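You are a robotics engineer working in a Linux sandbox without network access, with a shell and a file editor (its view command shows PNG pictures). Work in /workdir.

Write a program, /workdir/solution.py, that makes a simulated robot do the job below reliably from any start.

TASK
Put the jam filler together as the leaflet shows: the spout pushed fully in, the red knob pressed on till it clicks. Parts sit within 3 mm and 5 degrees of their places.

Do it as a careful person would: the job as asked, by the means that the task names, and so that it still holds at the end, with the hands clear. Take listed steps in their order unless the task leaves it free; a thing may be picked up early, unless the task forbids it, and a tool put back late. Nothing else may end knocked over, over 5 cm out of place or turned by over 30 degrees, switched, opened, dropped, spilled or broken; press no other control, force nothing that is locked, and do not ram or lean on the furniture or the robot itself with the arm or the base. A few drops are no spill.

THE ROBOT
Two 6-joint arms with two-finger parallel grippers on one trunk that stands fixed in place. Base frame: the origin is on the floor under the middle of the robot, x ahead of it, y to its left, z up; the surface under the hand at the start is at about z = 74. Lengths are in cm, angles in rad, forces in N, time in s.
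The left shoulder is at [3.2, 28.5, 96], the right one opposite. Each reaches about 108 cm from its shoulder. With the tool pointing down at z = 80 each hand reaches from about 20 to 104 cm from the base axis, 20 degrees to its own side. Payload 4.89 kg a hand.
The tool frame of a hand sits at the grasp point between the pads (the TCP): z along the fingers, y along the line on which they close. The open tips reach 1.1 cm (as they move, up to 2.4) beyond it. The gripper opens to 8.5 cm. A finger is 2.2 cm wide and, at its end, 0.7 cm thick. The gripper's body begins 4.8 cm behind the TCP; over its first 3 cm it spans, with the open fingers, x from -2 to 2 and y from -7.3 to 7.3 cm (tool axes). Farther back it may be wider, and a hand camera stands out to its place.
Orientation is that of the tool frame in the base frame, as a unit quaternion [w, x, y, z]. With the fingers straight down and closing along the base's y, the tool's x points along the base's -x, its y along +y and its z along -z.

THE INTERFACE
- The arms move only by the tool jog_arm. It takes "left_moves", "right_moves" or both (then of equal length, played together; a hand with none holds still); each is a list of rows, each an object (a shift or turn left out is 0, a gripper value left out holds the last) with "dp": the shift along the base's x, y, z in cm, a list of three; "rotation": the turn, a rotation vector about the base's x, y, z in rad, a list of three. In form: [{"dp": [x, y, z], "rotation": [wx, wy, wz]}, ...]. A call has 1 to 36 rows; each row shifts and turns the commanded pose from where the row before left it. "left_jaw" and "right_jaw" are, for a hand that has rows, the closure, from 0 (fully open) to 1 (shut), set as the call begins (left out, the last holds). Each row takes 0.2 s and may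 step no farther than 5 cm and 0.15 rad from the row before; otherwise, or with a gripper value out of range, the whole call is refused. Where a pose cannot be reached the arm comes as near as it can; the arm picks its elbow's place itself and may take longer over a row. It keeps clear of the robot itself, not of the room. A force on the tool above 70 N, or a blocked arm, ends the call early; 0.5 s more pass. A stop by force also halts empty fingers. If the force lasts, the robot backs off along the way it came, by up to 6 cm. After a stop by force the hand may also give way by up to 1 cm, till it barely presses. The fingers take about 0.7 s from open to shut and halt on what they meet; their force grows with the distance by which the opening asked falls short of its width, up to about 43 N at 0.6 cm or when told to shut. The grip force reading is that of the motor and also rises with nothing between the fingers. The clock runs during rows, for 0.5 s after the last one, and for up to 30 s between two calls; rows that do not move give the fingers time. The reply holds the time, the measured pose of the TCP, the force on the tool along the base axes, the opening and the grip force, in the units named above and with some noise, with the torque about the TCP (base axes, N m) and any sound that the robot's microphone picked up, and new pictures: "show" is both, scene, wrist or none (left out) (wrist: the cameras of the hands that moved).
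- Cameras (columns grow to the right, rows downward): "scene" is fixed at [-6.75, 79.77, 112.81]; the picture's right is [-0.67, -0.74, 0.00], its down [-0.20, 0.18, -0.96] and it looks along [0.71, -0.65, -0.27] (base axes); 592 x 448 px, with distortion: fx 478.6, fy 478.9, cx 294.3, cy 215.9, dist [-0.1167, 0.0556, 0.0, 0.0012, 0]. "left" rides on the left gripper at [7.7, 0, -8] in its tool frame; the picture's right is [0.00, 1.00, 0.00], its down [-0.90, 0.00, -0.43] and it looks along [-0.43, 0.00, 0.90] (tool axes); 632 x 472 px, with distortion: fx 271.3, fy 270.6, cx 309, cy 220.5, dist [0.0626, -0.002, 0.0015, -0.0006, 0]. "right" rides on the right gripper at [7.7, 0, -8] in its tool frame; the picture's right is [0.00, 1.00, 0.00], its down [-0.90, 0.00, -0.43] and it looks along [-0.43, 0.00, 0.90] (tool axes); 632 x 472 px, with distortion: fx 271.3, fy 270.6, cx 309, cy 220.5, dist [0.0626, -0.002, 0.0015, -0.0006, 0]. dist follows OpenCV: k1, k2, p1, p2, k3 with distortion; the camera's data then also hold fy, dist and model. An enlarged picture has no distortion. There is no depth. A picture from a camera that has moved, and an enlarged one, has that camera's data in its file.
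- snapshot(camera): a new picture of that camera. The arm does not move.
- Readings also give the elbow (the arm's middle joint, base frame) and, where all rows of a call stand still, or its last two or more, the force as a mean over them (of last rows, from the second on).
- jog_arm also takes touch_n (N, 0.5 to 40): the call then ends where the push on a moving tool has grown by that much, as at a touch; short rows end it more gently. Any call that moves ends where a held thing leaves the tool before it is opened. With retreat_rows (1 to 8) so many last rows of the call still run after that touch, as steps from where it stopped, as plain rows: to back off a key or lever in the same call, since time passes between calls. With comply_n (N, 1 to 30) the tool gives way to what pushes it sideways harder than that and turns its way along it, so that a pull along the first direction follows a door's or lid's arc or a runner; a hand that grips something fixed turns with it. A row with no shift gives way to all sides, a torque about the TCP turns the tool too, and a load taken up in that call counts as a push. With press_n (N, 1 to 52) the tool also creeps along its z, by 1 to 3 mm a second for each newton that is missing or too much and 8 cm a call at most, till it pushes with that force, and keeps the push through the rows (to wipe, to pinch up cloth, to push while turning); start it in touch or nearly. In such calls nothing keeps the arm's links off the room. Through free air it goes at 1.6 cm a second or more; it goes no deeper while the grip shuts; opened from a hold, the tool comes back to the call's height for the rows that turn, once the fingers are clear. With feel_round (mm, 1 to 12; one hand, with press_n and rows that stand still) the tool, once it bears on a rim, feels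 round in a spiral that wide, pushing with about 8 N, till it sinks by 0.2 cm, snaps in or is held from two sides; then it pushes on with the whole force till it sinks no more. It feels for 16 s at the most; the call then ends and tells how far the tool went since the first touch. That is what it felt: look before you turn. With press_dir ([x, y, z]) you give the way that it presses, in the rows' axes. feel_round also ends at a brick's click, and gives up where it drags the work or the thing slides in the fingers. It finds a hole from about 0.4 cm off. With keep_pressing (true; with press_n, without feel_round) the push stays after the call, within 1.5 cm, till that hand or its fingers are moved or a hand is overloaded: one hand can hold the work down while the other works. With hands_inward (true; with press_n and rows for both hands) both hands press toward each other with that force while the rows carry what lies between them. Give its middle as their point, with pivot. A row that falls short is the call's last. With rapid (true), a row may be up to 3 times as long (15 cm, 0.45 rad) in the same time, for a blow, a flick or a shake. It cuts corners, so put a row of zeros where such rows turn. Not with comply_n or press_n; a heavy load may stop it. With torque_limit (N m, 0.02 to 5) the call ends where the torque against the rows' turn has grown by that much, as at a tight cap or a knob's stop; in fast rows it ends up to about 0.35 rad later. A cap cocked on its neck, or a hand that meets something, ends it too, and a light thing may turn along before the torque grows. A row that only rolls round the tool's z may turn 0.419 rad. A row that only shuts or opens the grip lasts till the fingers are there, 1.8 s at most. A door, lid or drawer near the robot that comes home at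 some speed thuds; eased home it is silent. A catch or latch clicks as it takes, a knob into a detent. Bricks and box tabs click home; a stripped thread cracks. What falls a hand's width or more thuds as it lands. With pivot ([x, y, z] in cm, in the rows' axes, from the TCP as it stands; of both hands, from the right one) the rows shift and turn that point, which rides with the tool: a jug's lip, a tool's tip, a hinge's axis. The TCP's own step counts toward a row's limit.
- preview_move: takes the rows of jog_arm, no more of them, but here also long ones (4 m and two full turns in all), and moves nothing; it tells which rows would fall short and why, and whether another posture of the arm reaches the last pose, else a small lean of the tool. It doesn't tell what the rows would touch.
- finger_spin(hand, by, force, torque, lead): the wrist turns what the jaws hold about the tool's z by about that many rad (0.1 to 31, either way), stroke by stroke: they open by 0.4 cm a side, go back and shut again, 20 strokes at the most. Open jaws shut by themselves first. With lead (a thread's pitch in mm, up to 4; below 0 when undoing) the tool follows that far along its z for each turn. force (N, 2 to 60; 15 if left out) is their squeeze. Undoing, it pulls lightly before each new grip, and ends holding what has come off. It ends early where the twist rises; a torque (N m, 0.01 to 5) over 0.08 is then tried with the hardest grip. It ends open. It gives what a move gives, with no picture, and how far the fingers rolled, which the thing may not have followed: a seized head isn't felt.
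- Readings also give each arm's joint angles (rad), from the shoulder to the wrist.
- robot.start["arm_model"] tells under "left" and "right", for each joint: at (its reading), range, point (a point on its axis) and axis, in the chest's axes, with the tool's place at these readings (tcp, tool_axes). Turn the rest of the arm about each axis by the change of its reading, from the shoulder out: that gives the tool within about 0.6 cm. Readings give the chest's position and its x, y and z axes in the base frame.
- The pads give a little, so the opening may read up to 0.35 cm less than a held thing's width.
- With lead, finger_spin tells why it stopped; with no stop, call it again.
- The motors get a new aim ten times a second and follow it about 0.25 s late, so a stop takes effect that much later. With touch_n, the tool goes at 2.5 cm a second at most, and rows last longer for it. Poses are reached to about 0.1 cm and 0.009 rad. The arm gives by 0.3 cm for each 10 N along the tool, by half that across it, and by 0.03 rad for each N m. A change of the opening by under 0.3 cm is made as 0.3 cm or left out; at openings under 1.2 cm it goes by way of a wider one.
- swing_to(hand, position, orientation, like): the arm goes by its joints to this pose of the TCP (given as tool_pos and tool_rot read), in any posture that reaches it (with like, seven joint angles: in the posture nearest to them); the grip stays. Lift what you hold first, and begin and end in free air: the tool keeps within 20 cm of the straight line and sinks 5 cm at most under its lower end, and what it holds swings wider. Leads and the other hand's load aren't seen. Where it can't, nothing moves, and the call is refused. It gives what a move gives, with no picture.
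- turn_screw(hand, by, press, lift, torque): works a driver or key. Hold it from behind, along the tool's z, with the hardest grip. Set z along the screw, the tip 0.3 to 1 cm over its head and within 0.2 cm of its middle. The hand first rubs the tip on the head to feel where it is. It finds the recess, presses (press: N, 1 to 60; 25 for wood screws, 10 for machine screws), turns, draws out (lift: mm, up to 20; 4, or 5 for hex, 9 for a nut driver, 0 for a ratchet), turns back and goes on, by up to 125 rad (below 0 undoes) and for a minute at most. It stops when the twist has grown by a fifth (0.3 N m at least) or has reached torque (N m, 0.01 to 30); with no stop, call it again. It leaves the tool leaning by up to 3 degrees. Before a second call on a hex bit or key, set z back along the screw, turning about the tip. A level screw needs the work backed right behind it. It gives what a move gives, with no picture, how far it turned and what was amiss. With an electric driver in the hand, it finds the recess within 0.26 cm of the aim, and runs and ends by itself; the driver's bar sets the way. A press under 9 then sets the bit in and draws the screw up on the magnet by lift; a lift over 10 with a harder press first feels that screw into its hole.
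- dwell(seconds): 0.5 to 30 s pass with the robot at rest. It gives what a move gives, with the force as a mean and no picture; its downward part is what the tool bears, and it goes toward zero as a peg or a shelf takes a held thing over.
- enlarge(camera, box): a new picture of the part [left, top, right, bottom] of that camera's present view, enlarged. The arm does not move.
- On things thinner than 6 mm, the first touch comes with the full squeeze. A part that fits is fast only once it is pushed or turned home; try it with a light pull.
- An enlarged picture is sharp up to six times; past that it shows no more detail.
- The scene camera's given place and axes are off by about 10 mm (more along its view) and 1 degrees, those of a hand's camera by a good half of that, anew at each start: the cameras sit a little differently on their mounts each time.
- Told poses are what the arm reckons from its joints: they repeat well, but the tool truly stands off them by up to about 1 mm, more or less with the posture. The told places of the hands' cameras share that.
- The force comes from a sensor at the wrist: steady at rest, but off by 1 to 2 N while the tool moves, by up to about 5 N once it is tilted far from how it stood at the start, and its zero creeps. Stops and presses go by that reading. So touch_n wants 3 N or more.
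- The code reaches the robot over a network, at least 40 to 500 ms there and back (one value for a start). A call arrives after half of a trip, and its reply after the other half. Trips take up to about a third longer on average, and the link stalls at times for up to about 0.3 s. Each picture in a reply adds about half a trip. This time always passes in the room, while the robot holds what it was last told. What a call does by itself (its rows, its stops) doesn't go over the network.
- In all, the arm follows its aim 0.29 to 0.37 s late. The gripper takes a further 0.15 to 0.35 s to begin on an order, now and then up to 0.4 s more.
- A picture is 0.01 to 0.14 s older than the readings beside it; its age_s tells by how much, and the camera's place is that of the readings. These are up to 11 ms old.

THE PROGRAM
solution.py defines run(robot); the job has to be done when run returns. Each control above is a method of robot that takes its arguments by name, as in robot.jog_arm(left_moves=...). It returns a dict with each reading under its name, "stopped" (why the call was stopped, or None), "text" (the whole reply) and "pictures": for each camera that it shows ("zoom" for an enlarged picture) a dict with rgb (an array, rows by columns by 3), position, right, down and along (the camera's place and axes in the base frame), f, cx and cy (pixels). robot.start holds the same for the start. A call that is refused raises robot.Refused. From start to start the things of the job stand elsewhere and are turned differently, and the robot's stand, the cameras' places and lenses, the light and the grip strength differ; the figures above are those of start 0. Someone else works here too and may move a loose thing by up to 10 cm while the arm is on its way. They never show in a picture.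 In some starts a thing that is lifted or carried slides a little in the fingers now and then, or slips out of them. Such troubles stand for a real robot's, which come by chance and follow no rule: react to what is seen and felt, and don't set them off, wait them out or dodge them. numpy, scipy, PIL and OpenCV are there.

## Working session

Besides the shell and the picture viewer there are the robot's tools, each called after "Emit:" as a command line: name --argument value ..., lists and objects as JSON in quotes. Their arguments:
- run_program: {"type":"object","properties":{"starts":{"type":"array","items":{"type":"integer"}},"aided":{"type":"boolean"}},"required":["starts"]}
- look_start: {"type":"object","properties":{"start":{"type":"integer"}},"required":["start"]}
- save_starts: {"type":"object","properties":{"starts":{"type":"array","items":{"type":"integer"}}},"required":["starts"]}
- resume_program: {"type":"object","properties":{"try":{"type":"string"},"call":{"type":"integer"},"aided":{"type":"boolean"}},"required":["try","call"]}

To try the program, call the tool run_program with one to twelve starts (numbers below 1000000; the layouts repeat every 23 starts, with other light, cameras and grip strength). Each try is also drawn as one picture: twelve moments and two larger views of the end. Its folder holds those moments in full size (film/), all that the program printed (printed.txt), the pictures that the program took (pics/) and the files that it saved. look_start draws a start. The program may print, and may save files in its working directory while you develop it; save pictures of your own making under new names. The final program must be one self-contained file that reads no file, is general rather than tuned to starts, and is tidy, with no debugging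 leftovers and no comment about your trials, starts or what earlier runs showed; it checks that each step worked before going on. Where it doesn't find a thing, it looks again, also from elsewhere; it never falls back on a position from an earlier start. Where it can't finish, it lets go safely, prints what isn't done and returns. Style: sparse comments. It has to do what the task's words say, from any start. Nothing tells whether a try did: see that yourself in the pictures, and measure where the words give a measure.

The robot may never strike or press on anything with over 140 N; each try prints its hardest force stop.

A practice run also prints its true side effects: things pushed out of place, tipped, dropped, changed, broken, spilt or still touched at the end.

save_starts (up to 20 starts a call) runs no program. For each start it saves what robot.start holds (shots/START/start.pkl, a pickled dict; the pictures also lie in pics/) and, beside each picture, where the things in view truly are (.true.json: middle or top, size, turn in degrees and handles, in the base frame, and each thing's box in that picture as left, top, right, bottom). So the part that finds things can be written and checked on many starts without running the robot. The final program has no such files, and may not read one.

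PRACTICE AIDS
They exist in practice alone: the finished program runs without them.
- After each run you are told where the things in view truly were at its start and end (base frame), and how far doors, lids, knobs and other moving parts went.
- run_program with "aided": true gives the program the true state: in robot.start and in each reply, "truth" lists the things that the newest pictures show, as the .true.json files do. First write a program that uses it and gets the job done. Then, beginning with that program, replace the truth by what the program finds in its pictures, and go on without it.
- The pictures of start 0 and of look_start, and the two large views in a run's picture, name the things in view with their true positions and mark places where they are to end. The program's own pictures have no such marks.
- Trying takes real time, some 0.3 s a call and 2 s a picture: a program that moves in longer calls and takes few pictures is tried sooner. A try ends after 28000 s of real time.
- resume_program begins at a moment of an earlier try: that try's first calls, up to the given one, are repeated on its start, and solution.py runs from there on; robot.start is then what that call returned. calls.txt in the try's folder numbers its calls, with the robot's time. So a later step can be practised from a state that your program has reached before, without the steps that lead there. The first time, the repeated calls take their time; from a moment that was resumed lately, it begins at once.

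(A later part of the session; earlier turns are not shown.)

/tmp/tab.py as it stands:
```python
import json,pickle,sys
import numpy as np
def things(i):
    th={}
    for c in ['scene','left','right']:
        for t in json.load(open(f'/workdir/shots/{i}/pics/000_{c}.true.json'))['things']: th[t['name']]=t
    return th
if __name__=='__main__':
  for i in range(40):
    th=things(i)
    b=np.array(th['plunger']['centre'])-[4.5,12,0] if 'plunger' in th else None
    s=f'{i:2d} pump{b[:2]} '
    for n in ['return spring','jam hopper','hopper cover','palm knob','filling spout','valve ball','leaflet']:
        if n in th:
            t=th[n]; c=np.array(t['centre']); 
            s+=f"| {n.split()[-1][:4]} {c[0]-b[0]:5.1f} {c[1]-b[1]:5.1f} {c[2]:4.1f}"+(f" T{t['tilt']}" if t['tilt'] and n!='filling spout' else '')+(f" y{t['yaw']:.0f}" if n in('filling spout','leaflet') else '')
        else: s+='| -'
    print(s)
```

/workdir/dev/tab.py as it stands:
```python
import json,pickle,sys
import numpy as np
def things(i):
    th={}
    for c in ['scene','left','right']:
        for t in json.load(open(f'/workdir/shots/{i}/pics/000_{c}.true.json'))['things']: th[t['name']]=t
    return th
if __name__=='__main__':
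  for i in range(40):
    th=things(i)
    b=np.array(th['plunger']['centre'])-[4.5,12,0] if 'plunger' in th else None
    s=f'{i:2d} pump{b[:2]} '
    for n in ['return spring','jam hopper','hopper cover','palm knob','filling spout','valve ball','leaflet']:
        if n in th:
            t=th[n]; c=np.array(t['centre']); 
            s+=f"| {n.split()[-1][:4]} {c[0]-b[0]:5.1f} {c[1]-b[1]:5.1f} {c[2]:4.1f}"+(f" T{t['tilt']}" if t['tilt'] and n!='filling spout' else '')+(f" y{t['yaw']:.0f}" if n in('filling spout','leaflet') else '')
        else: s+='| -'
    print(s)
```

```bash
cd /workdir/dev; cat p5_hand.py p6_find.py
```

```text
# ---------------------------------------------------------------- moving and looking

class Trouble(Exception):
    """A step did not go as it should."""


class Hand:
    def __init__(self, robot, side, room):
        self.robot, self.side, self.room = robot, side, room
        self.arm = Arm(side, robot.start)
        self.read(robot.start)
        self.aim = self.pose
        camera = robot.start["pictures"][side]
        self.lens = inverse(self.pose) @ View.camera(camera)
        self.focal, self.middle = camera["f"], vec(camera["cx"], camera["cy"])
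        self.size = vec(*camera["rgb"].shape[1::-1])
        self.mount = np.eye(4)
        self.other = None
        self.load, self.hold = None, None

    def read(self, reply):
        w, x, y, z = reply[self.side + "_tool_rot"]
        self.pose = frame(reply[self.side + "_tool_pos"], Rotation.from_quat([x, y, z, w]).as_matrix())
        self.opening = reply[self.side + "_opening"]
        self.force = np.array(reply[self.side + "_ft_force"])
        self.reply = reply

    def jog(self, poses=(), width=None, pace=4.0, still=0, **options):
        """Go through the poses in straight rows; gives the reason for an early stop, if any."""
        rows, origin = [], self.aim
        for T in poses:
            d = difference(T, self.aim)
            n = int(max(length(d[:3]) / pace, length(d[3:]) / (0.035 * pace))) + 1
            rows += [{"dp": (d[:3] / n).tolist(), "rotation": (d[3:] / n).tolist()}] * n
            self.aim = T
        rows += [{}] * still
        if width is not None:
            options[self.side + "_jaw"] = closure(width)
        for part in np.array_split(np.arange(len(rows)), (len(rows) + 35) // 36):
            self.read(self.robot.jog_arm(**{self.side + "_moves": [rows[i] for i in part]}, **options))
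            if self.reply["stopped"]:
                break
        error = difference(self.pose, self.aim)
        stopped = self.reply["stopped"]
        if stopped and "row's line" in stopped:
            way = difference(self.aim, origin)
            share = (self.pose - origin)[:3, 3] @ way[:3] / max(way[:3] @ way[:3], 1e-9)
            self.aim = nudged(origin, share * way, origin[:3, 3])
        elif stopped or "press_n" in options or length(error[:3]) > 0.3 or length(error[3:]) > 0.025:
            self.aim = self.pose
        return stopped

    def reach(self, poses, **options):
        """Go through free air, and insist on arriving."""
        goal = poses[-1]
        stopped = self.jog(poses, **options)
        if not stopped and self.aim is not goal and length(difference(self.pose, goal)[:3]) < 2:
            stopped = self.jog([goal], pace=1.0)
        if stopped or self.aim is not goal:
            raise Trouble(f"the {self.side} arm did not arrive ({stopped})")

    def spheres(self):
        links = self.arm.place(self.arm.joints(self.pose[None])[0])[1][0]
        return np.vstack([links, apply(self.pose, HAND_CENTRES)]), np.r_[Arm.RADII, HAND_RADII]

    def gaps(self, T, opening=None, skip=(), laden=True):
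        """The room left round the arm at each tool pose; below 0 where it would touch or can't go."""
        q, ok = self.arm.joints(T)
        gap = np.where(ok, 3.0, -9.0)
        if not ok.any():
            return gap
        T, obstacles = T[ok], self.room.obstacles(skip)
        links, hand = self.arm.place(q[ok])[1], carry(T, HAND_CENTRES)
        mine, (theirs, their_radii) = np.hstack([links, hand]), self.other.spheres()
        apart = length(mine[:, :, None] - theirs) - np.r_[Arm.RADII, HAND_RADII][:, None] - their_radii - 2.5
        folded = length(hand[:, :, None] - links[:, None, 9:17]) - HAND_RADII[:, None] - 5
        g = np.min([clearance(obstacles, links, Arm.RADII), apart.min((1, 2)), folded.min((1, 2))], 0)
        _, points, radii = gripper(round(self.opening if opening is None else opening, 1))
        close = (g > -0.5) & (clearance(obstacles, hand, HAND_RADII, 2.0) < 2.0)
        if close.any():
            g[close] = np.minimum(g[close], clearance(obstacles, carry(T[close], points), radii))
        if laden and self.load:
            g = np.minimum(g, clearance(obstacles, carry(T @ self.hold, SKINS[self.load])))
        gap[ok] = g
        return gap

    def route(self, goal, tries=120):
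        """Tool poses along a clear path, or None; it runs straight and turns as the joints would."""
        ends = np.array([self.aim, goal])
        margins = self.gaps(ends)
        if margins[1] < 0:
            return None

        def leg(a, b):
            qa, qb = self.arm.joints(np.array([a, b]))[0]
            share = np.linspace(0, 1, int(length((qb - qa) * Arm.LEVER) / 2) + 2)[1:, None]
            T = self.arm.place(qa + share * (qb - qa))[0]
            T[:, :3, 3] = a[:3, 3] + share * (b - a)[:3, 3]
            return T

        def clear(*stops):
            T = np.vstack([leg(a, b) for a, b in zip(stops, stops[1:])])
            q, ok = self.arm.joints(np.vstack([ends[:1], T]))
            if not ok[1:].all() or np.abs(np.diff(q, axis=0)).max() > 0.35:
                return None
            needed = np.min([m - 0.1 + 0.04 * length((q[1:] - e) * Arm.LEVER) for m, e in zip(margins, q[[0, -1]])], 0)
            for some in (slice(0, None, 5), slice(None)):
                if (self.gaps(T[some]) < np.minimum(needed[some], 1.3)).any():
                    return None
            return T

        def beside(T, scatter):
            via = shifted(T, Z * RNG.uniform(0, 8 + scatter) - T[:3, 2] * RNG.uniform(0, 3 + scatter)
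                          + (RNG.normal(size=3) - X) * scatter)
            return via if self.arm.joints(via[None])[1][0] else T

        path = clear(*ends)
        for k in range(tries):
            if path is not None:
                break
            a, b = beside(ends[0], k / 10), beside(ends[1], k / 10)
            between = leg(a, b)
            vias = ((a, b), (b,), (a,), (a, beside(between[len(between) // 2], k / 10), b))[k % 4]
            path = clear(ends[0], *vias, ends[1])
        return path

    def travel(self, goal, path=None):
        path = self.route(goal) if path is None else path
        if path is None:
            raise Trouble(f"no clear way for the {self.side} arm")
        pace = 3.0 if self.load else 4.2
        stops = [self.aim]
        for T, after in zip(path, path[1:]):
            d = difference(after, stops[-1])
            if max(length(d[:3]), length(d[3:]) / 0.035) > pace:
                stops.append(T)
        self.reach(stops[1:] + [goal], pace=pace, still=1)

    def park(self):
        self.travel(frame(self.arm.base + self.arm.mirror * (34, 10, 12), DOWN))

    def picture(self, point=None, radius=None):
        """An enlarged picture round a point, or the whole view."""
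        half, centre = self.size / 2, self.size / 2
        if point is not None:
            q = apply(inverse(self.pose @ self.lens @ self.mount), point)
            q[2] = max(q[2], 3.0)
            half = self.size * np.clip(self.focal * radius * length(q) / q[2] ** 2 / self.size[1], 1 / 12, 0.5)
            centre = np.clip(self.middle + self.focal * q[:2] / q[2], half, self.size - half)
        box = [int(round(v)) for v in (*(centre - half), *(centre + half))]
        picture = self.robot.enlarge(camera=self.side, box=box)["pictures"]["zoom"]
        return View(picture, self.mount, [(gripper(round(self.opening, 1))[0], self.pose)])

    def face(self, point, distance, sight, scatter=0.4, spot=None, heading=None, marks=None, skip=(), most=np.inf):
        """Bring the camera to where it sees the point, about along sight and at that spot of its picture."""
        n = 700
        sights = unit(unit(sight) + RNG.normal(size=(n, 3)) * RNG.random((n, 1)) * scatter)
        spots = RNG.uniform((-0.4, -0.5), (0.4, 0.05), (n, 2)) if spot is None else np.tile(spot, (n, 1))
        cameras = np.tile(np.eye(4), (n, 1, 1))
        cameras[:, :3, 3] = eyes = point - distance * sights
        cameras[:, :3, :3] = (bases(sights, RNG.normal(size=(n, 3)))
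                              @ bases(np.column_stack([spots, np.ones(n)]), X).transpose(0, 2, 1))
        T = cameras @ inverse(self.lens @ self.mount)
        q, ok = self.arm.joints(T)
        price = length((q - self.arm.joints(self.pose[None])[0]) * Arm.LEVER) / 50 + Arm.strain(q)
        price += np.where(ok, length(sights - unit(sight)) * 2 / scatter, np.inf)
        if heading is not None:
            price += 3 * length(cameras[:, :3, 0] - heading)
        best = np.argsort(price)[:min(300, ok.sum())]
        best = best[self.gaps(T[best]) > 1.5][:20]
        unseen = {i: 1 - self.room.in_sight(point[None] if marks is None else marks, eyes[i], skip).mean() for i in best}
        for i in sorted(best, key=lambda i: price[i] + 8 * unseen[i])[:4]:
            path = self.route(T[i], 40) if unseen[i] < most else None
            if path is not None:
                self.travel(T[i], path)
                return True
        return False


# ---------------------------------------------------------------- finding things

def channels(view):
    return np.moveaxis(cv2.GaussianBlur(view.rgb.astype(np.float32), (0, 0), 1.0), 2, 0)


def redness(view):
    r, g, b = channels(view)
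    return (r - np.maximum(g, b)) / (r + 25)


def best_of(fits):
    return max(fits, key=lambda fit: fit.score, default=None)


def find_stand(views):
    """The board with the pump on it, from the pump's red plate."""
    seeds = []
    for view in views:
        mask = cv2.morphologyEx((redness(view) > 0.36).astype(np.uint8), cv2.MORPH_OPEN, np.ones((3, 3)))
        for contour in cv2.findContours(mask, cv2.RETR_EXTERNAL, cv2.CHAIN_APPROX_SIMPLE)[0]:
            (x, y), sides, yaw = cv2.minAreaRect(view.on_level(contour[:, 0], SURFACE + 2.7)[:, :2].astype(np.float32))
            seeds.append((np.abs(np.subtract(sides, 14.5)).sum(), x, y, (yaw + 45) % 90 - 45))
    return best_of(Fit(STAND, frame((x, y, SURFACE + 1.2), turn(Z, yaw)) @ frame(1.5 * X), views,
                       freedom((1.5, 1.5, 0.5), 0, 4), points=700) for miss, x, y, yaw in sorted(seeds)[:4] if miss < 12)


def find_leaflet(views, board):
    seeds = (board @ frame((x, 51, -1.2), turn(Z, yaw)) for x in (-7, -3, 1) for yaw in (-4, 4))
    return best_of(Fit(LEAFLET, T, views, freedom((2, 1.5, 0), 0, 4), points=600) for T in seeds)


def calibrate(shots, pump):
    """The pump's pose and how each hand's camera sits on its mount, from (hand, view) pairs."""
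    hands, mark = list({hand: 0 for hand, _ in shots}), vec(0, 0, 6.5)

    def misses(x):
        T, mounts = nudged(pump, np.r_[x[:3], 0, 0, x[3]], pump[:3, 3]), x[4:].reshape(-1, 6)
        found = [(mounts / np.repeat((0.45, 0.008), 3)).ravel()]
        for hand, view, seen in sightings:
            m = mounts[hands.index(hand)]
            expected = inverse(view.told @ frame(m[:3], rotation(m[3:]))) @ T
            miss, ray = apply(expected, mark) - apply(seen, mark), unit(apply(seen, mark))
            found += [(miss - 0.85 * (miss @ ray) * ray) / 0.03, difference(expected, seen)[3:] / 0.006]
        return np.concatenate(found)

    for reach in (0.8, 0.25):
        sightings = []
        for hand, view in shots:
            view.remount(hand.mount)
            fit = Fit(BARREL, pump, [view], freedom(reach, 0, 2))
            fit = Fit(BARREL, fit.T, [view], freedom(0.15, 1, 1), points=500)
            if fit.score > 0.25:
                sightings.append((hand, view, inverse(view.T) @ fit.T))
        if min(sum(hand is seer for seer, _, _ in sightings) for hand in hands) < 4:
            return None
        x = least_squares(misses, np.zeros(4 + 6 * len(hands)), loss="soft_l1", f_scale=2).x
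        pump = nudged(pump, np.r_[x[:3], 0, 0, x[3]], pump[:3, 3])
        for hand, m in zip(hands, x[4:].reshape(-1, 6)):
            hand.mount = frame(m[:3], rotation(m[3:]))
    return pump


def tint(name, view):
    """How well each pixel has the part's colour, from 0 to 1."""
    r, g, b = channels(view)
    high, low = np.maximum(np.maximum(r, g), b), np.minimum(np.minimum(r, g), b)
    if name == "ball":
        return np.clip(((b - r) / (b + 15) - 0.15) / 0.15, 0, 1)
    if name == "knob":
        return np.clip((redness(view) - 0.25) / 0.15, 0, 1)
    if name == "spout":
        return np.clip(((g - b) / (g + 10) - 0.42) / 0.12, 0, 1)
    if name == "cover":
        return np.clip((0.36 - (high - low) / (high + 1)) / 0.1, 0, 1) * np.clip(low / 50 - 1, 0, 1)
    return np.ones_like(r)


def resting(name, tilt, yaw):
    """The pose of a part that lies on the plane z = 0 with its middle over the origin."""
    shape, R = SHAPES[name], turn(Z, yaw) @ turn(Y, tilt)
    r, h = shape.outline.T
    height = (r * np.sin(np.radians(tilt)) - (h - shape.centre[2]) * R[2, 2]).max()
    return frame(Z * height - R @ shape.centre, R)


def footings(room, name, step, near=None, within=0.0):
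    """A grid of places on the table, the board and the pump's plate where a part might rest."""
    spots = np.stack(np.meshgrid(np.arange(-22, 22, step), np.arange(-44, 40, step), 0), -1).reshape(-1, 3)
    spots = apply(room.board, spots)
    if near is not None:
        spots = spots[length((spots - near)[:, :2]) < within]
    off_board = BOARD.shapes[0][0].distance(apply(inverse(room.board), spots) - 0.1 * Z)
    off_plate = PLATE.distance(apply(inverse(room.pump), spots) + Z)
    overhang = 0.45 * SHAPES[name].half[0]
    return np.vstack([spots[off_board > 0] - 1.2 * Z, spots[(off_board < overhang) & (off_plate > 0)],
                      spots[off_plate < overhang] + 1.5 * Z])


def match(shape, T, spots, view, field):
    """How well the picture's edges run as the shape's would, for T shifted to each spot."""
    middle = spots.mean(0)
    eye = apply(inverse(shifted(T, middle)), view.eye)
    points, tangents = shape.edges(eye, getattr(shape, "spacing", shape.radius) / 5)
    keep = ~hidden(shape, points, eye)
    points, tangents = apply(T, points[keep]), tangents[keep] @ T[:3, :3].T
    dx, dy = unit(view.project(points + middle + 0.01 * tangents) - view.project(points + middle)).T
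    q = ((spots - view.eye) @ view.R).astype(np.float32)[:, None] + (points @ view.R).astype(np.float32)
    found = view.sample(field, q[..., :2] * (np.float32(view.f) / q[..., 2:]) + view.c.astype(np.float32))
    return (found[..., 0] @ (dy * dy - dx * dx) - found[..., 1] @ (2 * dx * dy)) / len(points)


def search(name, views, room, near=None, within=0.0, tilts=None, count=6):
    """Fits of a part at its most promising places and resting poses, best first."""
    shape = SHAPES[name]
    step, lift = min(0.6, 0.12 * shape.radius + 0.1), Z * shape.half.min()
    spots = footings(room, name, step, near, within)
    spots = spots[clearance(room.obstacles(skip=(name,)), (spots + lift)[:, None]) > 0.45 * lift[2]]
    seen, colour, fields = np.zeros((len(views), len(spots)), bool), np.zeros(len(spots)), []
    for view, sees in zip(views, seen):
        view.screens = room.blinds(skip=(name,))
        sees[:] = view.sees(spots + lift)
        size = view.scale(spots[sees].mean(0)) if sees.any() else 10
        fields.append(view.directions(0.55 * step * size))
        shade = tint(name, view) if name != "spring" else np.minimum(view.busy * 2.5, 1)
        shade = cv2.blur(shade, (int(1 + (3 if name == "spout" else 1.2) * lift[2] * size),) * 2)
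        column, row = view.project(spots[sees] + lift).astype(int).T
        colour[sees] += shade[row, column]
    colour /= np.maximum(seen.sum(0), 1)
    keep = colour > (0.15 if name == "spout" else 0.45)
    spots, seen, colour = spots[keep], seen[:, keep], colour[keep]
    tiles = np.unique(np.floor((spots[:, :2] - (0 if near is None else near[:2] - 7)) / 14), axis=0, return_inverse=True)[1]
    poses = [resting(name, tilt, yaw) for tilt in tilts or RESTS[name] for yaw in
             np.arange(0, 180 if name == "spring" else 360, 15 if shape.radius > 4 else 30)[:None if tilt % 180 else 1]]
    merit = np.zeros((len(poses), len(spots)))
    for tile, (view, sees, field) in itertools.product(np.unique(tiles), zip(views, seen, fields)):
        some = np.flatnonzero((tiles.ravel() == tile) & sees)
        for T, row in zip(poses, merit) if len(some) else ():
            row[some] += match(LOOKS[name], T, spots[some], view, field)
    merit *= (1 + colour) / (seen.sum(0) + 0.7)
    axes, fits = np.array([T[:3, 2] for T in poses]), []
    while len(fits) < count and merit.size and merit.max() > 0:
        i, j = np.unravel_index(merit.argmax(), merit.shape)
        fits.append(refit(name, shifted(poses[i], spots[j]), views, room, 0.4, 7))
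        close = length(spots - spots[j]) < 1 + 0.2 * shape.radius
        merit[:, close] *= 0.8
        merit[np.ix_(axes @ axes[i] > 0.85, close)] = 0
    return sorted(fits, key=lambda fit: -fit.score)


def refit(name, T, views, room, shift, tilt, rise=None, search=True):
    for view in views:
        view.screens = room.blinds(skip=(name,))
    spin = 90 * (name == "spring")
    leeway = freedom((shift, shift, shift if rise is None else rise), tilt * (name != "ball"), spin, T[:3, 2])
    return Fit(LOOKS[name], T, views, leeway, search)
```

```bash
cd /workdir/dev; cat xdata.py off.py s1.py s2.py; cat build.sh
```

```text
import pickle, time
def run(robot):
    t0=time.time()
    room=Room(); L,R=Hand(robot,'left',room),Hand(robot,'right',room); L.other,R.other=R,L
    truth={t['name']:t for t in robot.start['truth']}
    log=[]
    raw=robot.enlarge
    def shot(h,tag,*a):
        class Tap:
            def enlarge(s,**k):
                r=raw(**k); log.append(dict(r['pictures']['zoom'],hand=h.side,tag=tag,tool=h.pose,opening=h.opening,lens=h.lens))
                for t in r.get('truth',[]): truth[t['name']]=t
                return r
        h.robot=Tap(); v=h.picture(*a); h.robot=robot; return v
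    views=[shot(h,'start') for h in (L,R)]
    f=find_stand(views)
    if f is None or f.score<.15:
        R.travel(frame((58,-18,112),turn(Y,-20)@DOWN)); views=[shot(R,'start'),views[0]]
        f=find_stand(views)
    room.board=room.pump=f.T; O=f.T[:3,3]
    g=find_leaflet(views,f.T); room.leaflet=g.T
    shots=[]; wide=[]
    for h in (R,L):
        h.other.park()
        s=-1 if h is R else 1
        for y,ey in ((24,30),(12,0)):
            p=O+(-3,s*y,0)
            ok=h.face(p,42,p-(O+(-18,s*ey,38)),.15,(0,-.25),Y)
            wide.append((h,shot(h,'survey',p,23)))
        P=O+(0,0,5.5)
        for sight,yaw,dist,spot in (((.15,0,-1),0,34,(0,-.3)),((.5,-.2*s,-1),-70,26,(.5,-.1)),((.6,.5*s,-1),-40,28,(-.5,-.2)),((.9,0,-1),0,24,(0,.1)),((.5,-.6*s,-1),60,28,(.45,-.35)),((.4,0,-1),80,25,(-.5,0))):
            ok=h.face(P,dist,vec(*sight),.25,spot,turn(Z,-s*yaw)@Y,skip=('pump',))
            if not ok: print('no view',h.side,sight)
            shots.append((h,shot(h,'pump',P,6)))
    pump=calibrate(shots,f.T)
    O=np.array(truth['filler board']['centre'])+(4.5,0,-.5)
    print('score',round(f.score,2),round(g.score,2),'err',np.round(difference(pump,frame(O))*(1,1,1,57,57,57),2).tolist(),'t',L.reply['time_s'],round(time.time()-t0))
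    for h in (L,R): h.jog(width=0,still=8)
    print('grip',L.reply['left_gripper_force'],R.reply['right_gripper_force'])
    pickle.dump((log,truth,O,pump,{h.side:h.mount for h in (L,R)}),open('log.pkl','wb'))
import sys,json,glob,pickle,os
for f in sorted(glob.glob('/workdir/dev/p[0-9]_*.py')): exec(compile(open(f).read(),f,'exec'))
from PIL import Image
sys.path.insert(0,'/workdir/dev')
from mont import mont
def loadpic(path):
    d=json.load(open(path[:-4]+'.json')); d['rgb']=np.array(Image.open(path).convert('RGB')); return d
def draw(v,items,step=.12,col=(0,255,0)):
    im=v.rgb.copy()
    for shape,T in items:
        p,uv,n=v.outline(shape,T,step)
        for a in uv: cv2.circle(im,(int(a[0]*16),int(a[1]*16)),12,col,-1,cv2.LINE_AA,4)
    return Image.fromarray(im)
from scipy.spatial import cKDTree
def joint(build,P,sig,views,hands,mounts,msig=(.6,.012),vsig=(.02,.0005),sched=(12,8,6,4,3,2,1.5,1.2,1,1),step=.15,verbose=True):
    """build(P)->(shape,T); sig: dict of prior sigmas; mounts dict hand->T (updated if msig)"""
    P=dict(P); keys=[k for k in P if sig.get(k,0)>0]; H=sorted(set(hands)); mounts=dict(mounts)
    dv=[np.eye(4) for v in views]
    nk=len(keys); n=nk+6*len(H)+6*len(views)
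    S=np.r_[[sig[k] for k in keys],np.tile(np.repeat(msig,3),len(H)),np.tile(np.repeat(vsig,3),len(views))]+1e-9
    tot=np.zeros(n)
    for sigma in sched:
        cache={}
        Js,St,Of=[],[],[]
        for i,(v,h) in enumerate(zip(views,hands)):
            v.remount(mounts[h]@dv[i])
            tag=getattr(v,'tag',None)
            if tag not in cache:
                b=(lambda p:build(p,tag)) if tag else build
                cache[tag]=b(P),[b({**P,k:P[k]+1e-3}) if not tag or k.startswith(tag+'_') else None for k in keys]
            (shape,T),pert=cache[tag]
            step=12/v.scale(apply(T,shape.centre))*.6
            p,uv,nr=v.outline(shape,T,step)
            J=np.zeros((len(p),n))
            for j,pp in enumerate(pert):
                if pp is None: continue
                s2,T2=pp
                q=apply(T2,s2.edges(apply(inverse(T2),v.eye),step)[0])
                d,ix=cKDTree(q).query(p)
                J[:,j]=np.where(d<.02,((v.project(q[ix])-uv)*nr).sum(1)/1e-3,0)
            G=-v.slopes(p,nr,v.eye); G=np.hstack([G[:,:3]@v.R,G[:,3:]@v.R])
            J[:,nk+6*H.index(h):][:,:6]=G
            Gc=-v.slopes(p,nr,p.mean(0)+0*v.eye)
            J[:,nk+6*len(H)+6*i:][:,:6]=G
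            st,of=v.crossings(uv,nr,int(4*sigma+6)); Js.append(J);St.append(st);Of.append(of)
        J,st,of=np.vstack(Js)*S,np.vstack(St),np.vstack(Of); d=np.zeros(n)
        for it in range(10):
            miss=of-(J@d)[:,None]; pull=st*np.exp(-.5*(miss/sigma)**2); pk=np.arange(len(J)),pull.argmax(1); w=pull[pk]/max(1,sigma)**2*.3
            d+=np.linalg.solve(J.T@(J*w[:,None])+np.eye(n),J.T@(w*miss[pk])-tot-d)
        tot+=d; d=d*S
        for j,k in enumerate(keys): P[k]+=d[j]
        for j,h in enumerate(H): e=d[nk+6*j:][:6]; mounts[h]=mounts[h]@frame(e[:3],rotation(e[3:]))
        for i in range(len(views)): e=d[nk+6*len(H)+6*i:][:6]; dv[i]=dv[i]@frame(e[:3],rotation(e[3:]))
    for i,(v,h) in enumerate(zip(views,hands)): v.remount(mounts[h]@dv[i])
    if verbose:
        print('score',pull[pk].mean().round(3),{k:round(float(P[k]),3) for k in keys})
        if msig[0]>0:
            for h in H: print(h,np.round(difference(mounts[h],np.eye(4)),4))
            print('view err',np.round([difference(x,np.eye(4))[:3] for x in dv],3).tolist())
    return P,mounts
np.set_printoptions(suppress=True,linewidth=160)
def undist(p):
    K=np.array([[p['f'],0,p['cx']],[0,p.get('fy',p['f']),p['cy']],[0,0,1]]); K2=K.copy(); K2[1,1]=K[0,0]
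    return dict(p,rgb=cv2.undistort(np.ascontiguousarray(p['rgb']),K,np.array(p['dist']),None,K2))
def start_views(i):
    st=pickle.load(open(f'/workdir/shots/{i}/start.pkl','rb')); vs=[]
    for s in ('left','right'):
        w,x,y,z=st[s+'_tool_rot']; T=frame(st[s+'_tool_pos'],Rotation.from_quat([x,y,z,w]).as_matrix())
        vs.append(View(undist(st['pictures'][s]),blinds=[(gripper(8.5)[0],T)]))
    return st,vs
from tab import things
NAMES={'ball':'valve ball','spring':'return spring','plunger':'plunger','hopper':'jam hopper','cover':'hopper cover','knob':'palm knob','spout':'filling spout'}
def load_survey(d):
    log,truth,O,pump,mounts=pickle.load(open(d+'/log.pkl','rb'))
    V=lambda p:View(p,mounts[p['hand']],[(gripper(8.5)[0],p['tool'])])
    room=Room(); room.board=room.pump=pump; room.surveyed=True
    return room,truth,[V(p) for p in log if p['tag']=='survey'],[V(p) for p in log if p['tag']=='start']
exec(open('/workdir/dev/off.py').read())
import time
ims=[]
for d in sys.argv[1:]:
    room,truth,vs,sv=load_survey(d); t0=time.time()
    g=find_leaflet(vs[2:]+sv[:1],room.board); room.leaflet=g.T
    out=f"{d[-7:]} leaf {g.score:.2f}"
    if 'leaflet' in truth: out+=str(np.round((g.T[:3,3]-truth['leaflet']['centre'])[:2],1))
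    for n in ('ball','plunger','spout','cover','knob','hopper','spring'):
        t0=time.time()
        fits=[refit(n,room.board@HOLDERS[n],vs,room,.2,2)] if n in HOLDERS else search(n,vs,room)
        if not fits: out+=f' | {n} NONE'; continue
        f=fits[0]; room.parts[n]=f.T; t=truth[NAMES[n]]
        e=length(f.centre-t['centre']); de=angle(f.T[:3,2],Z)-t['tilt']
        if n=='spring' and abs(de)>90: de=180-angle(f.T[:3,2],Z)-t['tilt']
        wrong=max([x.score for x in fits if length(x.centre-t['centre'])>2.5],default=0)
        out+=f" | {n[:3]} {f.score:.2f}"+(f"/{wrong:.2f}" if n not in HOLDERS else '')+f" e{e:.1f} {de:.0f}d"+(f" {time.time()-t0:.0f}s" if n not in HOLDERS else '')+(' BAD' if e>.6 or abs(de)>12 else '')
    print(out,flush=True)
    for v in vs: v.screens=[]; ims.append(draw(v,[(LOOKS[n],T) for n,T in room.parts.items()],.4))
mont(ims[:20],'/tmp/a.png',4,470)
exec(open('/workdir/dev/off.py').read())
import time
ims=[]; n=sys.argv[1]
for d in sys.argv[2:]:
    room,truth,vs,sv=load_survey(d)
    room.leaflet=find_leaflet(vs[2:]+sv[:1],room.board).T
    for k in HOLDERS: room.parts[k]=room.board@HOLDERS[k]
    for k in ('cover','knob','hopper'):
        if k==n: break
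        room.parts[k]=along(truth[NAMES[k]]['centre']-SHAPES[k].centre,Z)
    t0=time.time(); fits=search(n,vs,room); t=truth[NAMES[n]]
    print(d[-7:],round(time.time()-t0),'true',np.round(t['centre']-room.board[:3,3],1),t['tilt'])
    for f in fits: print('    ',np.round(f.centre-room.board[:3,3],1),np.round(f.T[:3,2],2),round(f.score,2),np.round(f.scores,2),f.count,round(getattr(f,'merit',0),2))
    for v in vs:
        v.screens=[]; im=np.array(draw(v,[(LOOKS[n],f.T) for f in fits[:2]],.4)); 
        if v.sees(np.array([t['centre']]))[0] or n!='hopper': ims.append(Image.fromarray(im))
mont(ims[:12],'/tmp/a.png',4,470)
#!/bin/sh
cd /workdir/dev; cat p[0-9]_*.py "$@" > ../solution.py; python3 -m py_compile ../solution.py
```

View /workdir/start0/pics/000_scene.png

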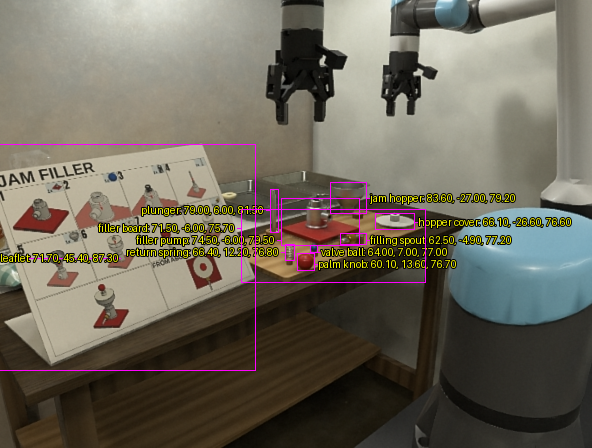

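```bash
cd /workdir/dev; python3 tab.py; cat mont.py; ls ../runs
```

```text
 0 pump[74.5 -6. ] | spri  -8.1  18.2 76.8| hopp   9.1 -21.0 79.2| cove  -8.4 -20.6 76.6| knob -14.4  19.6 76.7| spou -12.0   1.1 77.2 y169| ball -10.5  13.0 77.0| leaf  -2.8  51.4 87.3 y-83
 1 pump[84.5 -6. ] | spri  -4.8  16.2 76.8| hopp   6.2 -19.8 79.2| cove -10.0 -24.8 76.6| knob   3.0  20.5 76.7| spou -12.0   1.1 77.2 y169| ball -10.5  13.0 77.0| leaf   0.9  50.7 87.3 y-82
 2 pump[84.5 -6. ] | spri  -8.1  17.1 76.8| hopp  14.3 -21.5 77.7 T62| cove -11.9 -26.2 76.3 T12| knob   1.3  24.8 76.7| spou -12.0   1.1 77.2 y175| ball -10.5  13.0 77.0| leaf  -5.8  51.1 87.3 y-85
 3 pump[ 74.5 -16. ] | spri  12.6  19.2 75.0 T90| hopp   8.5 -18.2 79.2| cove  -8.2 -23.1 76.6| knob -17.3  18.9 75.5| spou -12.0   1.1 77.2 y173| ball -10.5  13.0 77.0| leaf   1.0  51.0 87.3 y-83
 4 pump[84.5 -6. ] | spri  -3.9  12.2 76.8| hopp   6.8 -16.6 79.2| cove  -9.8 -18.5 76.6| knob   8.1  20.0 76.7| spou -12.0   1.1 77.2 y169| ball -10.5  13.0 77.0| leaf  -4.0  52.1 87.3 y-89
 5 pump[ 79.5 -11. ] | spri -12.0  17.4 76.8| hopp   5.8 -21.8 79.2| cove -12.4 -18.4 76.6| knob  -6.2  16.5 76.7| spou -12.0   1.1 77.2 y169| ball -10.5  13.0 77.0| leaf  -1.5  52.6 87.3 y-92
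 6 pump[84.5 -6. ] | spri -16.6  25.0 75.6| hopp   6.3 -25.0 79.2| cove -11.6 -16.6 76.6| knob  -5.1  19.9 76.7| spou -12.0   1.1 77.2 y170| ball -10.5  13.0 77.0| leaf   0.3  51.3 87.3 y-98
 7 pump[84.5 -6. ] | spri   6.8  20.3 76.8| hopp   9.1 -20.6 79.2| cove -14.2 -14.9 76.6| knob -15.9  27.7 75.5| spou -12.0   1.1 77.2 y172| ball -10.5  13.0 77.0| leaf  -1.7  50.4 87.3 y-90
 8 pump[79.5 -6. ] | spri   0.9  22.9 76.8| hopp   3.8 -32.6 77.8 T61| cove -12.4 -16.4 76.6| knob  -3.1  11.3 76.7| spou -12.0   1.1 77.2 y177| ball -10.5  13.0 77.0| leaf   3.7  51.7 87.3 y-90
 9 pump[74.5 -6. ] | spri -11.8  17.1 76.8| hopp   8.2 -20.3 79.2| cove -11.8 -16.7 76.6| knob   6.7  22.6 76.7| spou -12.0   1.1 77.2 y169| ball -10.5  13.0 77.0| leaf  -1.6  52.4 87.3 y-91
10 pump[74.5 -6. ] | spri -11.1  -8.8 76.8| hopp   2.7 -14.4 79.2| cove -11.2 -26.9 76.4 T14| knob  11.2  13.0 75.5| spou -12.0   1.1 77.2 y174| ball -10.5  13.0 77.0| leaf  -6.4  51.4 87.3 y-91
11 pump[ 74.5 -16. ] | spri   0.2  14.7 76.8| hopp   6.3 -23.3 79.2| cove  -9.8 -26.9 76.4 T14| knob   5.2  18.0 76.7| spou -11.9   1.1 77.2 y180| ball -10.5  13.0 77.0| leaf  -2.8  50.5 87.3 y-88
12 pump[ 79.5 -16. ] | spri   5.3  25.8 76.8| hopp  15.9 -17.8 77.7 T61| cove -13.1 -24.4 76.4 T10| knob   0.4  30.5 75.7 T137| spou -12.0   1.1 77.2 y177| ball -10.5  13.0 77.0| leaf  -0.7  52.8 87.3 y-86
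13 pump[ 79.5 -16. ] | spri  -0.3  15.5 76.8| hopp   7.8 -17.1 79.2| cove -12.5 -26.6 76.2 T11| knob   7.0  25.8 76.7| spou -12.0   1.1 77.2 y175| ball -10.5  13.0 77.0| leaf  -4.0  52.6 87.3 y-90
14 pump[ 79.5 -11. ] | spri  11.0  19.1 75.6| hopp   9.4 -17.7 79.2| cove -10.4 -20.3 76.6| knob   3.3  21.9 76.7| spou -12.0   1.1 77.2 y171| ball -10.5  13.0 77.0| leaf   0.1  50.4 87.3 y-96
15 pump[ 79.5 -16. ] | spri   3.7  29.4 75.2 T83| hopp   4.1 -33.6 77.7 T60| cove -14.2 -21.4 76.6| knob -17.5  -7.0 75.5| spou -12.0   1.1 77.2 y172| ball -10.5  13.0 77.0| leaf   2.5  51.5 87.3 y-90
16 pump[ 74.5 -11. ] | spri  -4.1  20.8 76.8| hopp   5.9 -16.8 79.2| cove -12.6 -28.0 76.2 T10| knob  14.6  14.1 75.7 T138| spou -12.0   1.1 77.2 y174| ball -10.5  13.0 77.0| leaf   1.9  50.4 87.3 y-91
17 pump[74.5 -6. ] | spri  -4.7  10.3 76.8| hopp  15.1 -19.6 77.7 T61| cove -11.3 -22.7 76.6| knob  -6.3  30.0 75.7 T137| spou -12.0   1.1 77.2 y177| ball -10.5  13.0 77.0| leaf   0.4  52.6 87.3 y-92
18 pump[79.5 -6. ] | spri   6.0  23.5 76.8| hopp   8.9 -20.5 79.2| cove -11.3 -25.0 76.6| knob  -2.6  25.1 76.7| spou -12.0   1.1 77.2 y169| ball -10.5  13.0 77.0| leaf   0.6  50.9 87.3 y-93
19 pump[79.5 -6. ] | spri -14.3  -6.6 76.8| hopp   6.5 -23.3 79.2| cove -11.5 -22.8 76.6| knob  -5.9  20.0 76.7| spou -12.0   1.1 77.2 y169| ball -10.5  13.0 77.0| leaf  -5.4  51.6 87.3 y-84
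20 pump[84.5 -6. ] | spri -14.2  18.4 76.8| hopp  13.7 -17.1 78.4 T38| cove  -8.8 -25.8 76.6| knob   2.6  23.8 76.7| spou -12.0   1.1 77.2 y172| ball -10.5  13.0 77.0| leaf   1.2  50.5 87.3 y-91
21 pump[74.5 -6. ] | spri   6.0  24.9 76.8| hopp   9.1 -22.8 79.2| cove -12.3 -21.9 76.6| knob  -5.7  21.0 76.7| spou -12.0   1.1 77.2 y169| ball -10.5  13.0 77.0| leaf  -2.9  51.5 87.3 y-89
22 pump[84.5 -6. ] | spri  -5.3  18.8 76.8| hopp  13.9 -18.0 78.4 T38| cove -12.6 -22.3 76.6| knob  -1.8  23.4 76.7| spou -12.0   1.1 77.2 y171| ball -10.5  13.0 77.0| leaf   1.5  50.5 87.3 y-94
23 pump[74.5 -6. ] | spri  -8.1  18.2 76.8| hopp   9.1 -21.0 79.2| cove  -8.4 -20.6 76.6| knob -14.4  19.6 76.7| spou -12.0   1.1 77.2 y169| ball -10.5  13.0 77.0| leaf  -2.8  51.4 87.3 y-83
24 pump[84.5 -6. ] | spri  -4.8  16.2 76.8| hopp   6.2 -19.8 79.2| cove -10.0 -24.8 76.6| knob   3.0  20.5 76.7| spou -12.0   1.1 77.2 y169| ball -10.5  13.0 77.0| -
25 pump[84.5 -6. ] | spri  -8.1  17.1 76.8| hopp  14.3 -21.5 77.7 T62| cove -11.9 -26.3 76.3 T12| knob   1.3  24.8 76.7| spou -12.0   1.1 77.2 y175| ball -10.5  13.0 77.0| leaf  -5.8  51.1 87.3 y-85
26 pump[ 74.5 -16. ] | spri  12.6  19.2 75.0 T90| hopp   8.5 -18.2 79.2| cove  -8.2 -23.1 76.6| knob -17.3  18.9 75.5| spou -12.0   1.1 77.2 y173| ball -10.5  13.0 77.0| leaf   1.0  51.0 87.3 y-83
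27 pump[84.5 -6. ] | spri  -3.9  12.2 76.8| hopp   6.8 -16.6 79.2| cove  -9.8 -18.5 76.6| knob   8.1  20.0 76.7| spou -12.0   1.1 77.2 y169| ball -10.5  13.0 77.0| leaf  -4.0  52.2 87.3 y-89
28 pump[ 79.5 -11. ] | spri -12.0  17.4 76.8| hopp   5.8 -21.8 79.2| cove -12.4 -18.4 76.6| knob  -6.2  16.5 76.7| spou -12.0   1.1 77.2 y169| ball -10.5  13.0 77.0| leaf  -1.5  52.6 87.3 y-92
29 pump[84.5 -6. ] | spri -16.6  25.0 75.6| hopp   6.3 -25.0 79.2| cove -11.6 -16.6 76.6| knob  -5.1  19.9 76.7| spou -12.0   1.1 77.2 y170| ball -10.5  13.0 77.0| leaf   0.3  51.3 87.3 y-98
30 pump[84.5 -6. ] | spri   6.8  20.3 76.8| hopp   9.1 -20.6 79.2| cove -14.2 -14.9 76.6| knob -15.9  27.7 75.5| spou -12.0   1.1 77.2 y172| ball -10.5  13.0 77.0| leaf  -1.7  50.4 87.3 y-90
31 pump[79.5 -6. ] | spri   0.9  22.9 76.8| hopp   3.8 -32.6 77.8 T61| cove -12.4 -16.4 76.6| knob  -3.1  11.3 76.7| spou -12.0   1.1 77.2 y177| ball -10.5  13.0 77.0| leaf   3.7  51.7 87.3 y-90
32 pump[74.5 -6. ] | spri -11.8  17.1 76.8| hopp   8.2 -20.3 79.2| cove -11.8 -16.7 76.6| knob   6.7  22.6 76.7| spou -12.0   1.1 77.2 y169| ball -10.5  13.0 77.0| leaf  -1.6  52.4 87.3 y-91
33 pump[74.5 -6. ] | spri -11.1  -8.8 76.8| hopp   2.7 -14.4 79.2| cove -11.2 -26.9 76.4 T14| knob  11.2  13.0 75.5| spou -12.0   1.1 77.2 y174| ball -10.5  13.0 77.0| leaf  -6.4  51.4 87.3 y-91
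34 pump[ 74.5 -16. ] | spri   0.2  14.7 76.8| hopp   6.3 -23.3 79.2| cove  -9.8 -26.8 76.4 T14| knob   5.2  18.0 76.7| spou -11.9   1.1 77.2 y180| ball -10.5  13.0 77.0| leaf  -2.8  50.6 87.3 y-88
35 pump[ 79.5 -16. ] | spri   5.3  25.8 76.8| hopp  15.9 -17.8 77.7 T61| cove -13.1 -24.4 76.4 T10| knob   0.4  30.5 75.7 T137| spou -12.0   1.1 77.2 y177| ball -10.5  13.0 77.0| leaf  -0.7  52.8 87.3 y-86
36 pump[ 79.5 -16. ] | spri  -0.3  15.5 76.8| hopp   7.8 -17.1 79.2| cove -12.5 -26.6 76.2 T11| knob   7.0  25.8 76.7| spou -12.0   1.1 77.2 y175| ball -10.5  13.0 77.0| leaf  -4.0  52.6 87.3 y-90
37 pump[ 79.5 -11. ] | spri  11.0  19.1 75.6| hopp   9.4 -17.7 79.2| cove -10.4 -20.3 76.6| knob   3.3  21.9 76.7| spou -12.0   1.1 77.2 y171| ball -10.5  13.0 77.0| leaf   0.1  50.4 87.3 y-96
38 pump[ 79.5 -16. ] | spri   3.7  29.4 75.2 T83| hopp   4.1 -33.6 77.7 T60| cove -14.2 -21.4 76.6| knob -17.5  -7.0 75.5| spou -12.0   1.1 77.2 y172| ball -10.5  13.0 77.0| leaf   2.5  51.5 87.3 y-90
39 pump[ 74.5 -11. ] | spri  -4.1  20.8 76.8| hopp   5.9 -16.7 79.2| cove -12.6 -28.0 76.2 T10| knob  14.6  14.2 75.7 T138| spou -12.0   1.1 77.2 y174| ball -10.5  13.0 77.0| leaf   1.9  50.4 87.3 y-91
import sys,glob
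from PIL import Image,ImageDraw
def mont(files,out,cols=3,w=632,label=True):
    ims=[f if not isinstance(f,str) else Image.open(f).convert('RGB') for f in files]
    ims=[m.resize((w,int(m.size[1]*w/m.size[0]))) for m in ims]
    h=max(m.size[1] for m in ims)
    M=Image.new('RGB',(cols*w,h*((len(ims)+cols-1)//cols)))
    for i,m in enumerate(ims):
        if label: ImageDraw.Draw(m).text((3,3),files[i].split('/')[-1] if isinstance(files[i],str) else str(i),fill=(0,255,0))
        M.paste(m,((i%cols)*w,(i//cols)*h))
    M.save(out)
if __name__=='__main__':
    mont(sys.argv[4:],sys.argv[1],int(sys.argv[2]),int(sys.argv[3]))
003_start0
004_start0
005_start0
006_start0
006_start15
006_start2
007_start0
008_start0
009_start0
010_start0
011_start0
012_start0
013_start0
014_start0
015_start0
016_start0
017_start1
017_start10
017_start3
017_start6
017_start7
017_start8
018_start48
018_start57
018_start58
018_start59
018_start60
018_start61
018_start62
018_start63
018_start65
018_start66
018_start68
```

```bash
cd /workdir/dev; time python3 s2.py hopper ../runs/018_start48 ../runs/018_start58 ../runs/017_start8 ../runs/018_start66
```

```text
start48 23 true [ 12.8 -21.4   2.5] 62
     [10.2 -9.   3.8] [ 0.83 -0.02  0.55] 0.24 [0.31 0.23 0.13 0.25] 373 0
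     [ 9.  -6.9  1.9] [ 0.68 -0.01  0.73] 0.21 [0.22 0.32 0.1  0.19] 522 0
     [11.  -2.8  2.7] [0.75 0.   0.66] 0.17 [ 0.24  0.32 -0.09  0.23] 383 0
     [11.3 -6.6  2.4] [ 0.75 -0.    0.66] 0.16 [ 0.13  0.36 -0.07  0.25] 388 0
     [11.  -3.9  2.9] [ 0.75 -0.    0.67] 0.16 [ 0.19  0.31 -0.07  0.23] 390 0
     [ 8.7 -3.5  3.5] [0.63 0.01 0.78] 0.15 [0.13 0.18 0.13 0.17] 572 0
start58 23 true [ 14.4 -17.8   2.5] 61
     [ 6.5 -0.4  4. ] [ 0.74 -0.    0.67] 0.44 [ 0.57  0.62  0.45 -0.05] 466 0
     [ 5.9 -3.7  4.6] [ 0.74 -0.    0.67] 0.36 [ 0.52  0.54  0.31 -0.09] 490 0
     [ 9.  -3.6  3.7] [ 0.71 -0.01  0.7 ] 0.28 [0.17 0.52 0.31 0.04] 530 0
     [ 8.9 -1.5  3.7] [ 0.71 -0.02  0.71] 0.26 [0.1  0.37 0.38 0.17] 540 0
     [11.3 -6.5  2.3] [ 0.75 -0.01  0.67] 0.24 [0.17 0.36 0.2  0.22] 391 0
     [11.2 -3.3  2.4] [ 0.75 -0.    0.66] 0.23 [0.22 0.34 0.18 0.18] 390 0
_start8 24 true [  2.3 -32.5   2.6] 61
     [ 8.6 -4.4  1.7] [ 0.74 -0.    0.67] 0.48 [0.37 0.28 0.6  0.61] 474 0
     [ 8.6 -8.3  1.7] [ 0.74 -0.    0.67] 0.46 [0.34 0.25 0.6  0.6 ] 493 0
     [ 6.4 -4.8  4.2] [ 0.74 -0.    0.67] 0.4 [0.25 0.17 0.59 0.56] 506 0
     [ 6.9 -6.   3.7] [ 0.74 -0.    0.67] 0.4 [0.25 0.2  0.59 0.54] 513 0
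     [ 8.1 -2.2  3.3] [ 0.73 -0.01  0.68] 0.25 [-0.02  0.3   0.45  0.3 ] 541 0
     [  9.1 -10.8   2.9] [0.64 0.01 0.77] 0.14 [0.03 0.2  0.19 0.17] 521 0
start66 25 true [ 12.2 -17.2   3.2] 38
     [ 7.4 -3.9  3. ] [0.74 0.   0.67] 0.4 [0.5  0.56 0.14 0.35] 496 0
     [12.5 -2.7  3.2] [ 0.68 -0.01  0.73] 0.33 [0.19 0.43 0.39 0.33] 512 0
     [9.6 0.1 4.6] [ 0.82 -0.01  0.57] 0.26 [0.22 0.34 0.19 0.28] 400 0
     [11.1 -6.8  2.8] [ 0.74 -0.01  0.68] 0.25 [0.17 0.4  0.07 0.38] 392 0
     [11.  -3.8  2.8] [ 0.74 -0.01  0.67] 0.24 [0.21 0.36 0.11 0.31] 395 0
     [ 9.5 -1.9  4.7] [ 0.82 -0.    0.57] 0.23 [0.18 0.27 0.21 0.26] 395 0
real	1m46.038s
user	1m51.235s
sys	0m0.400s
```

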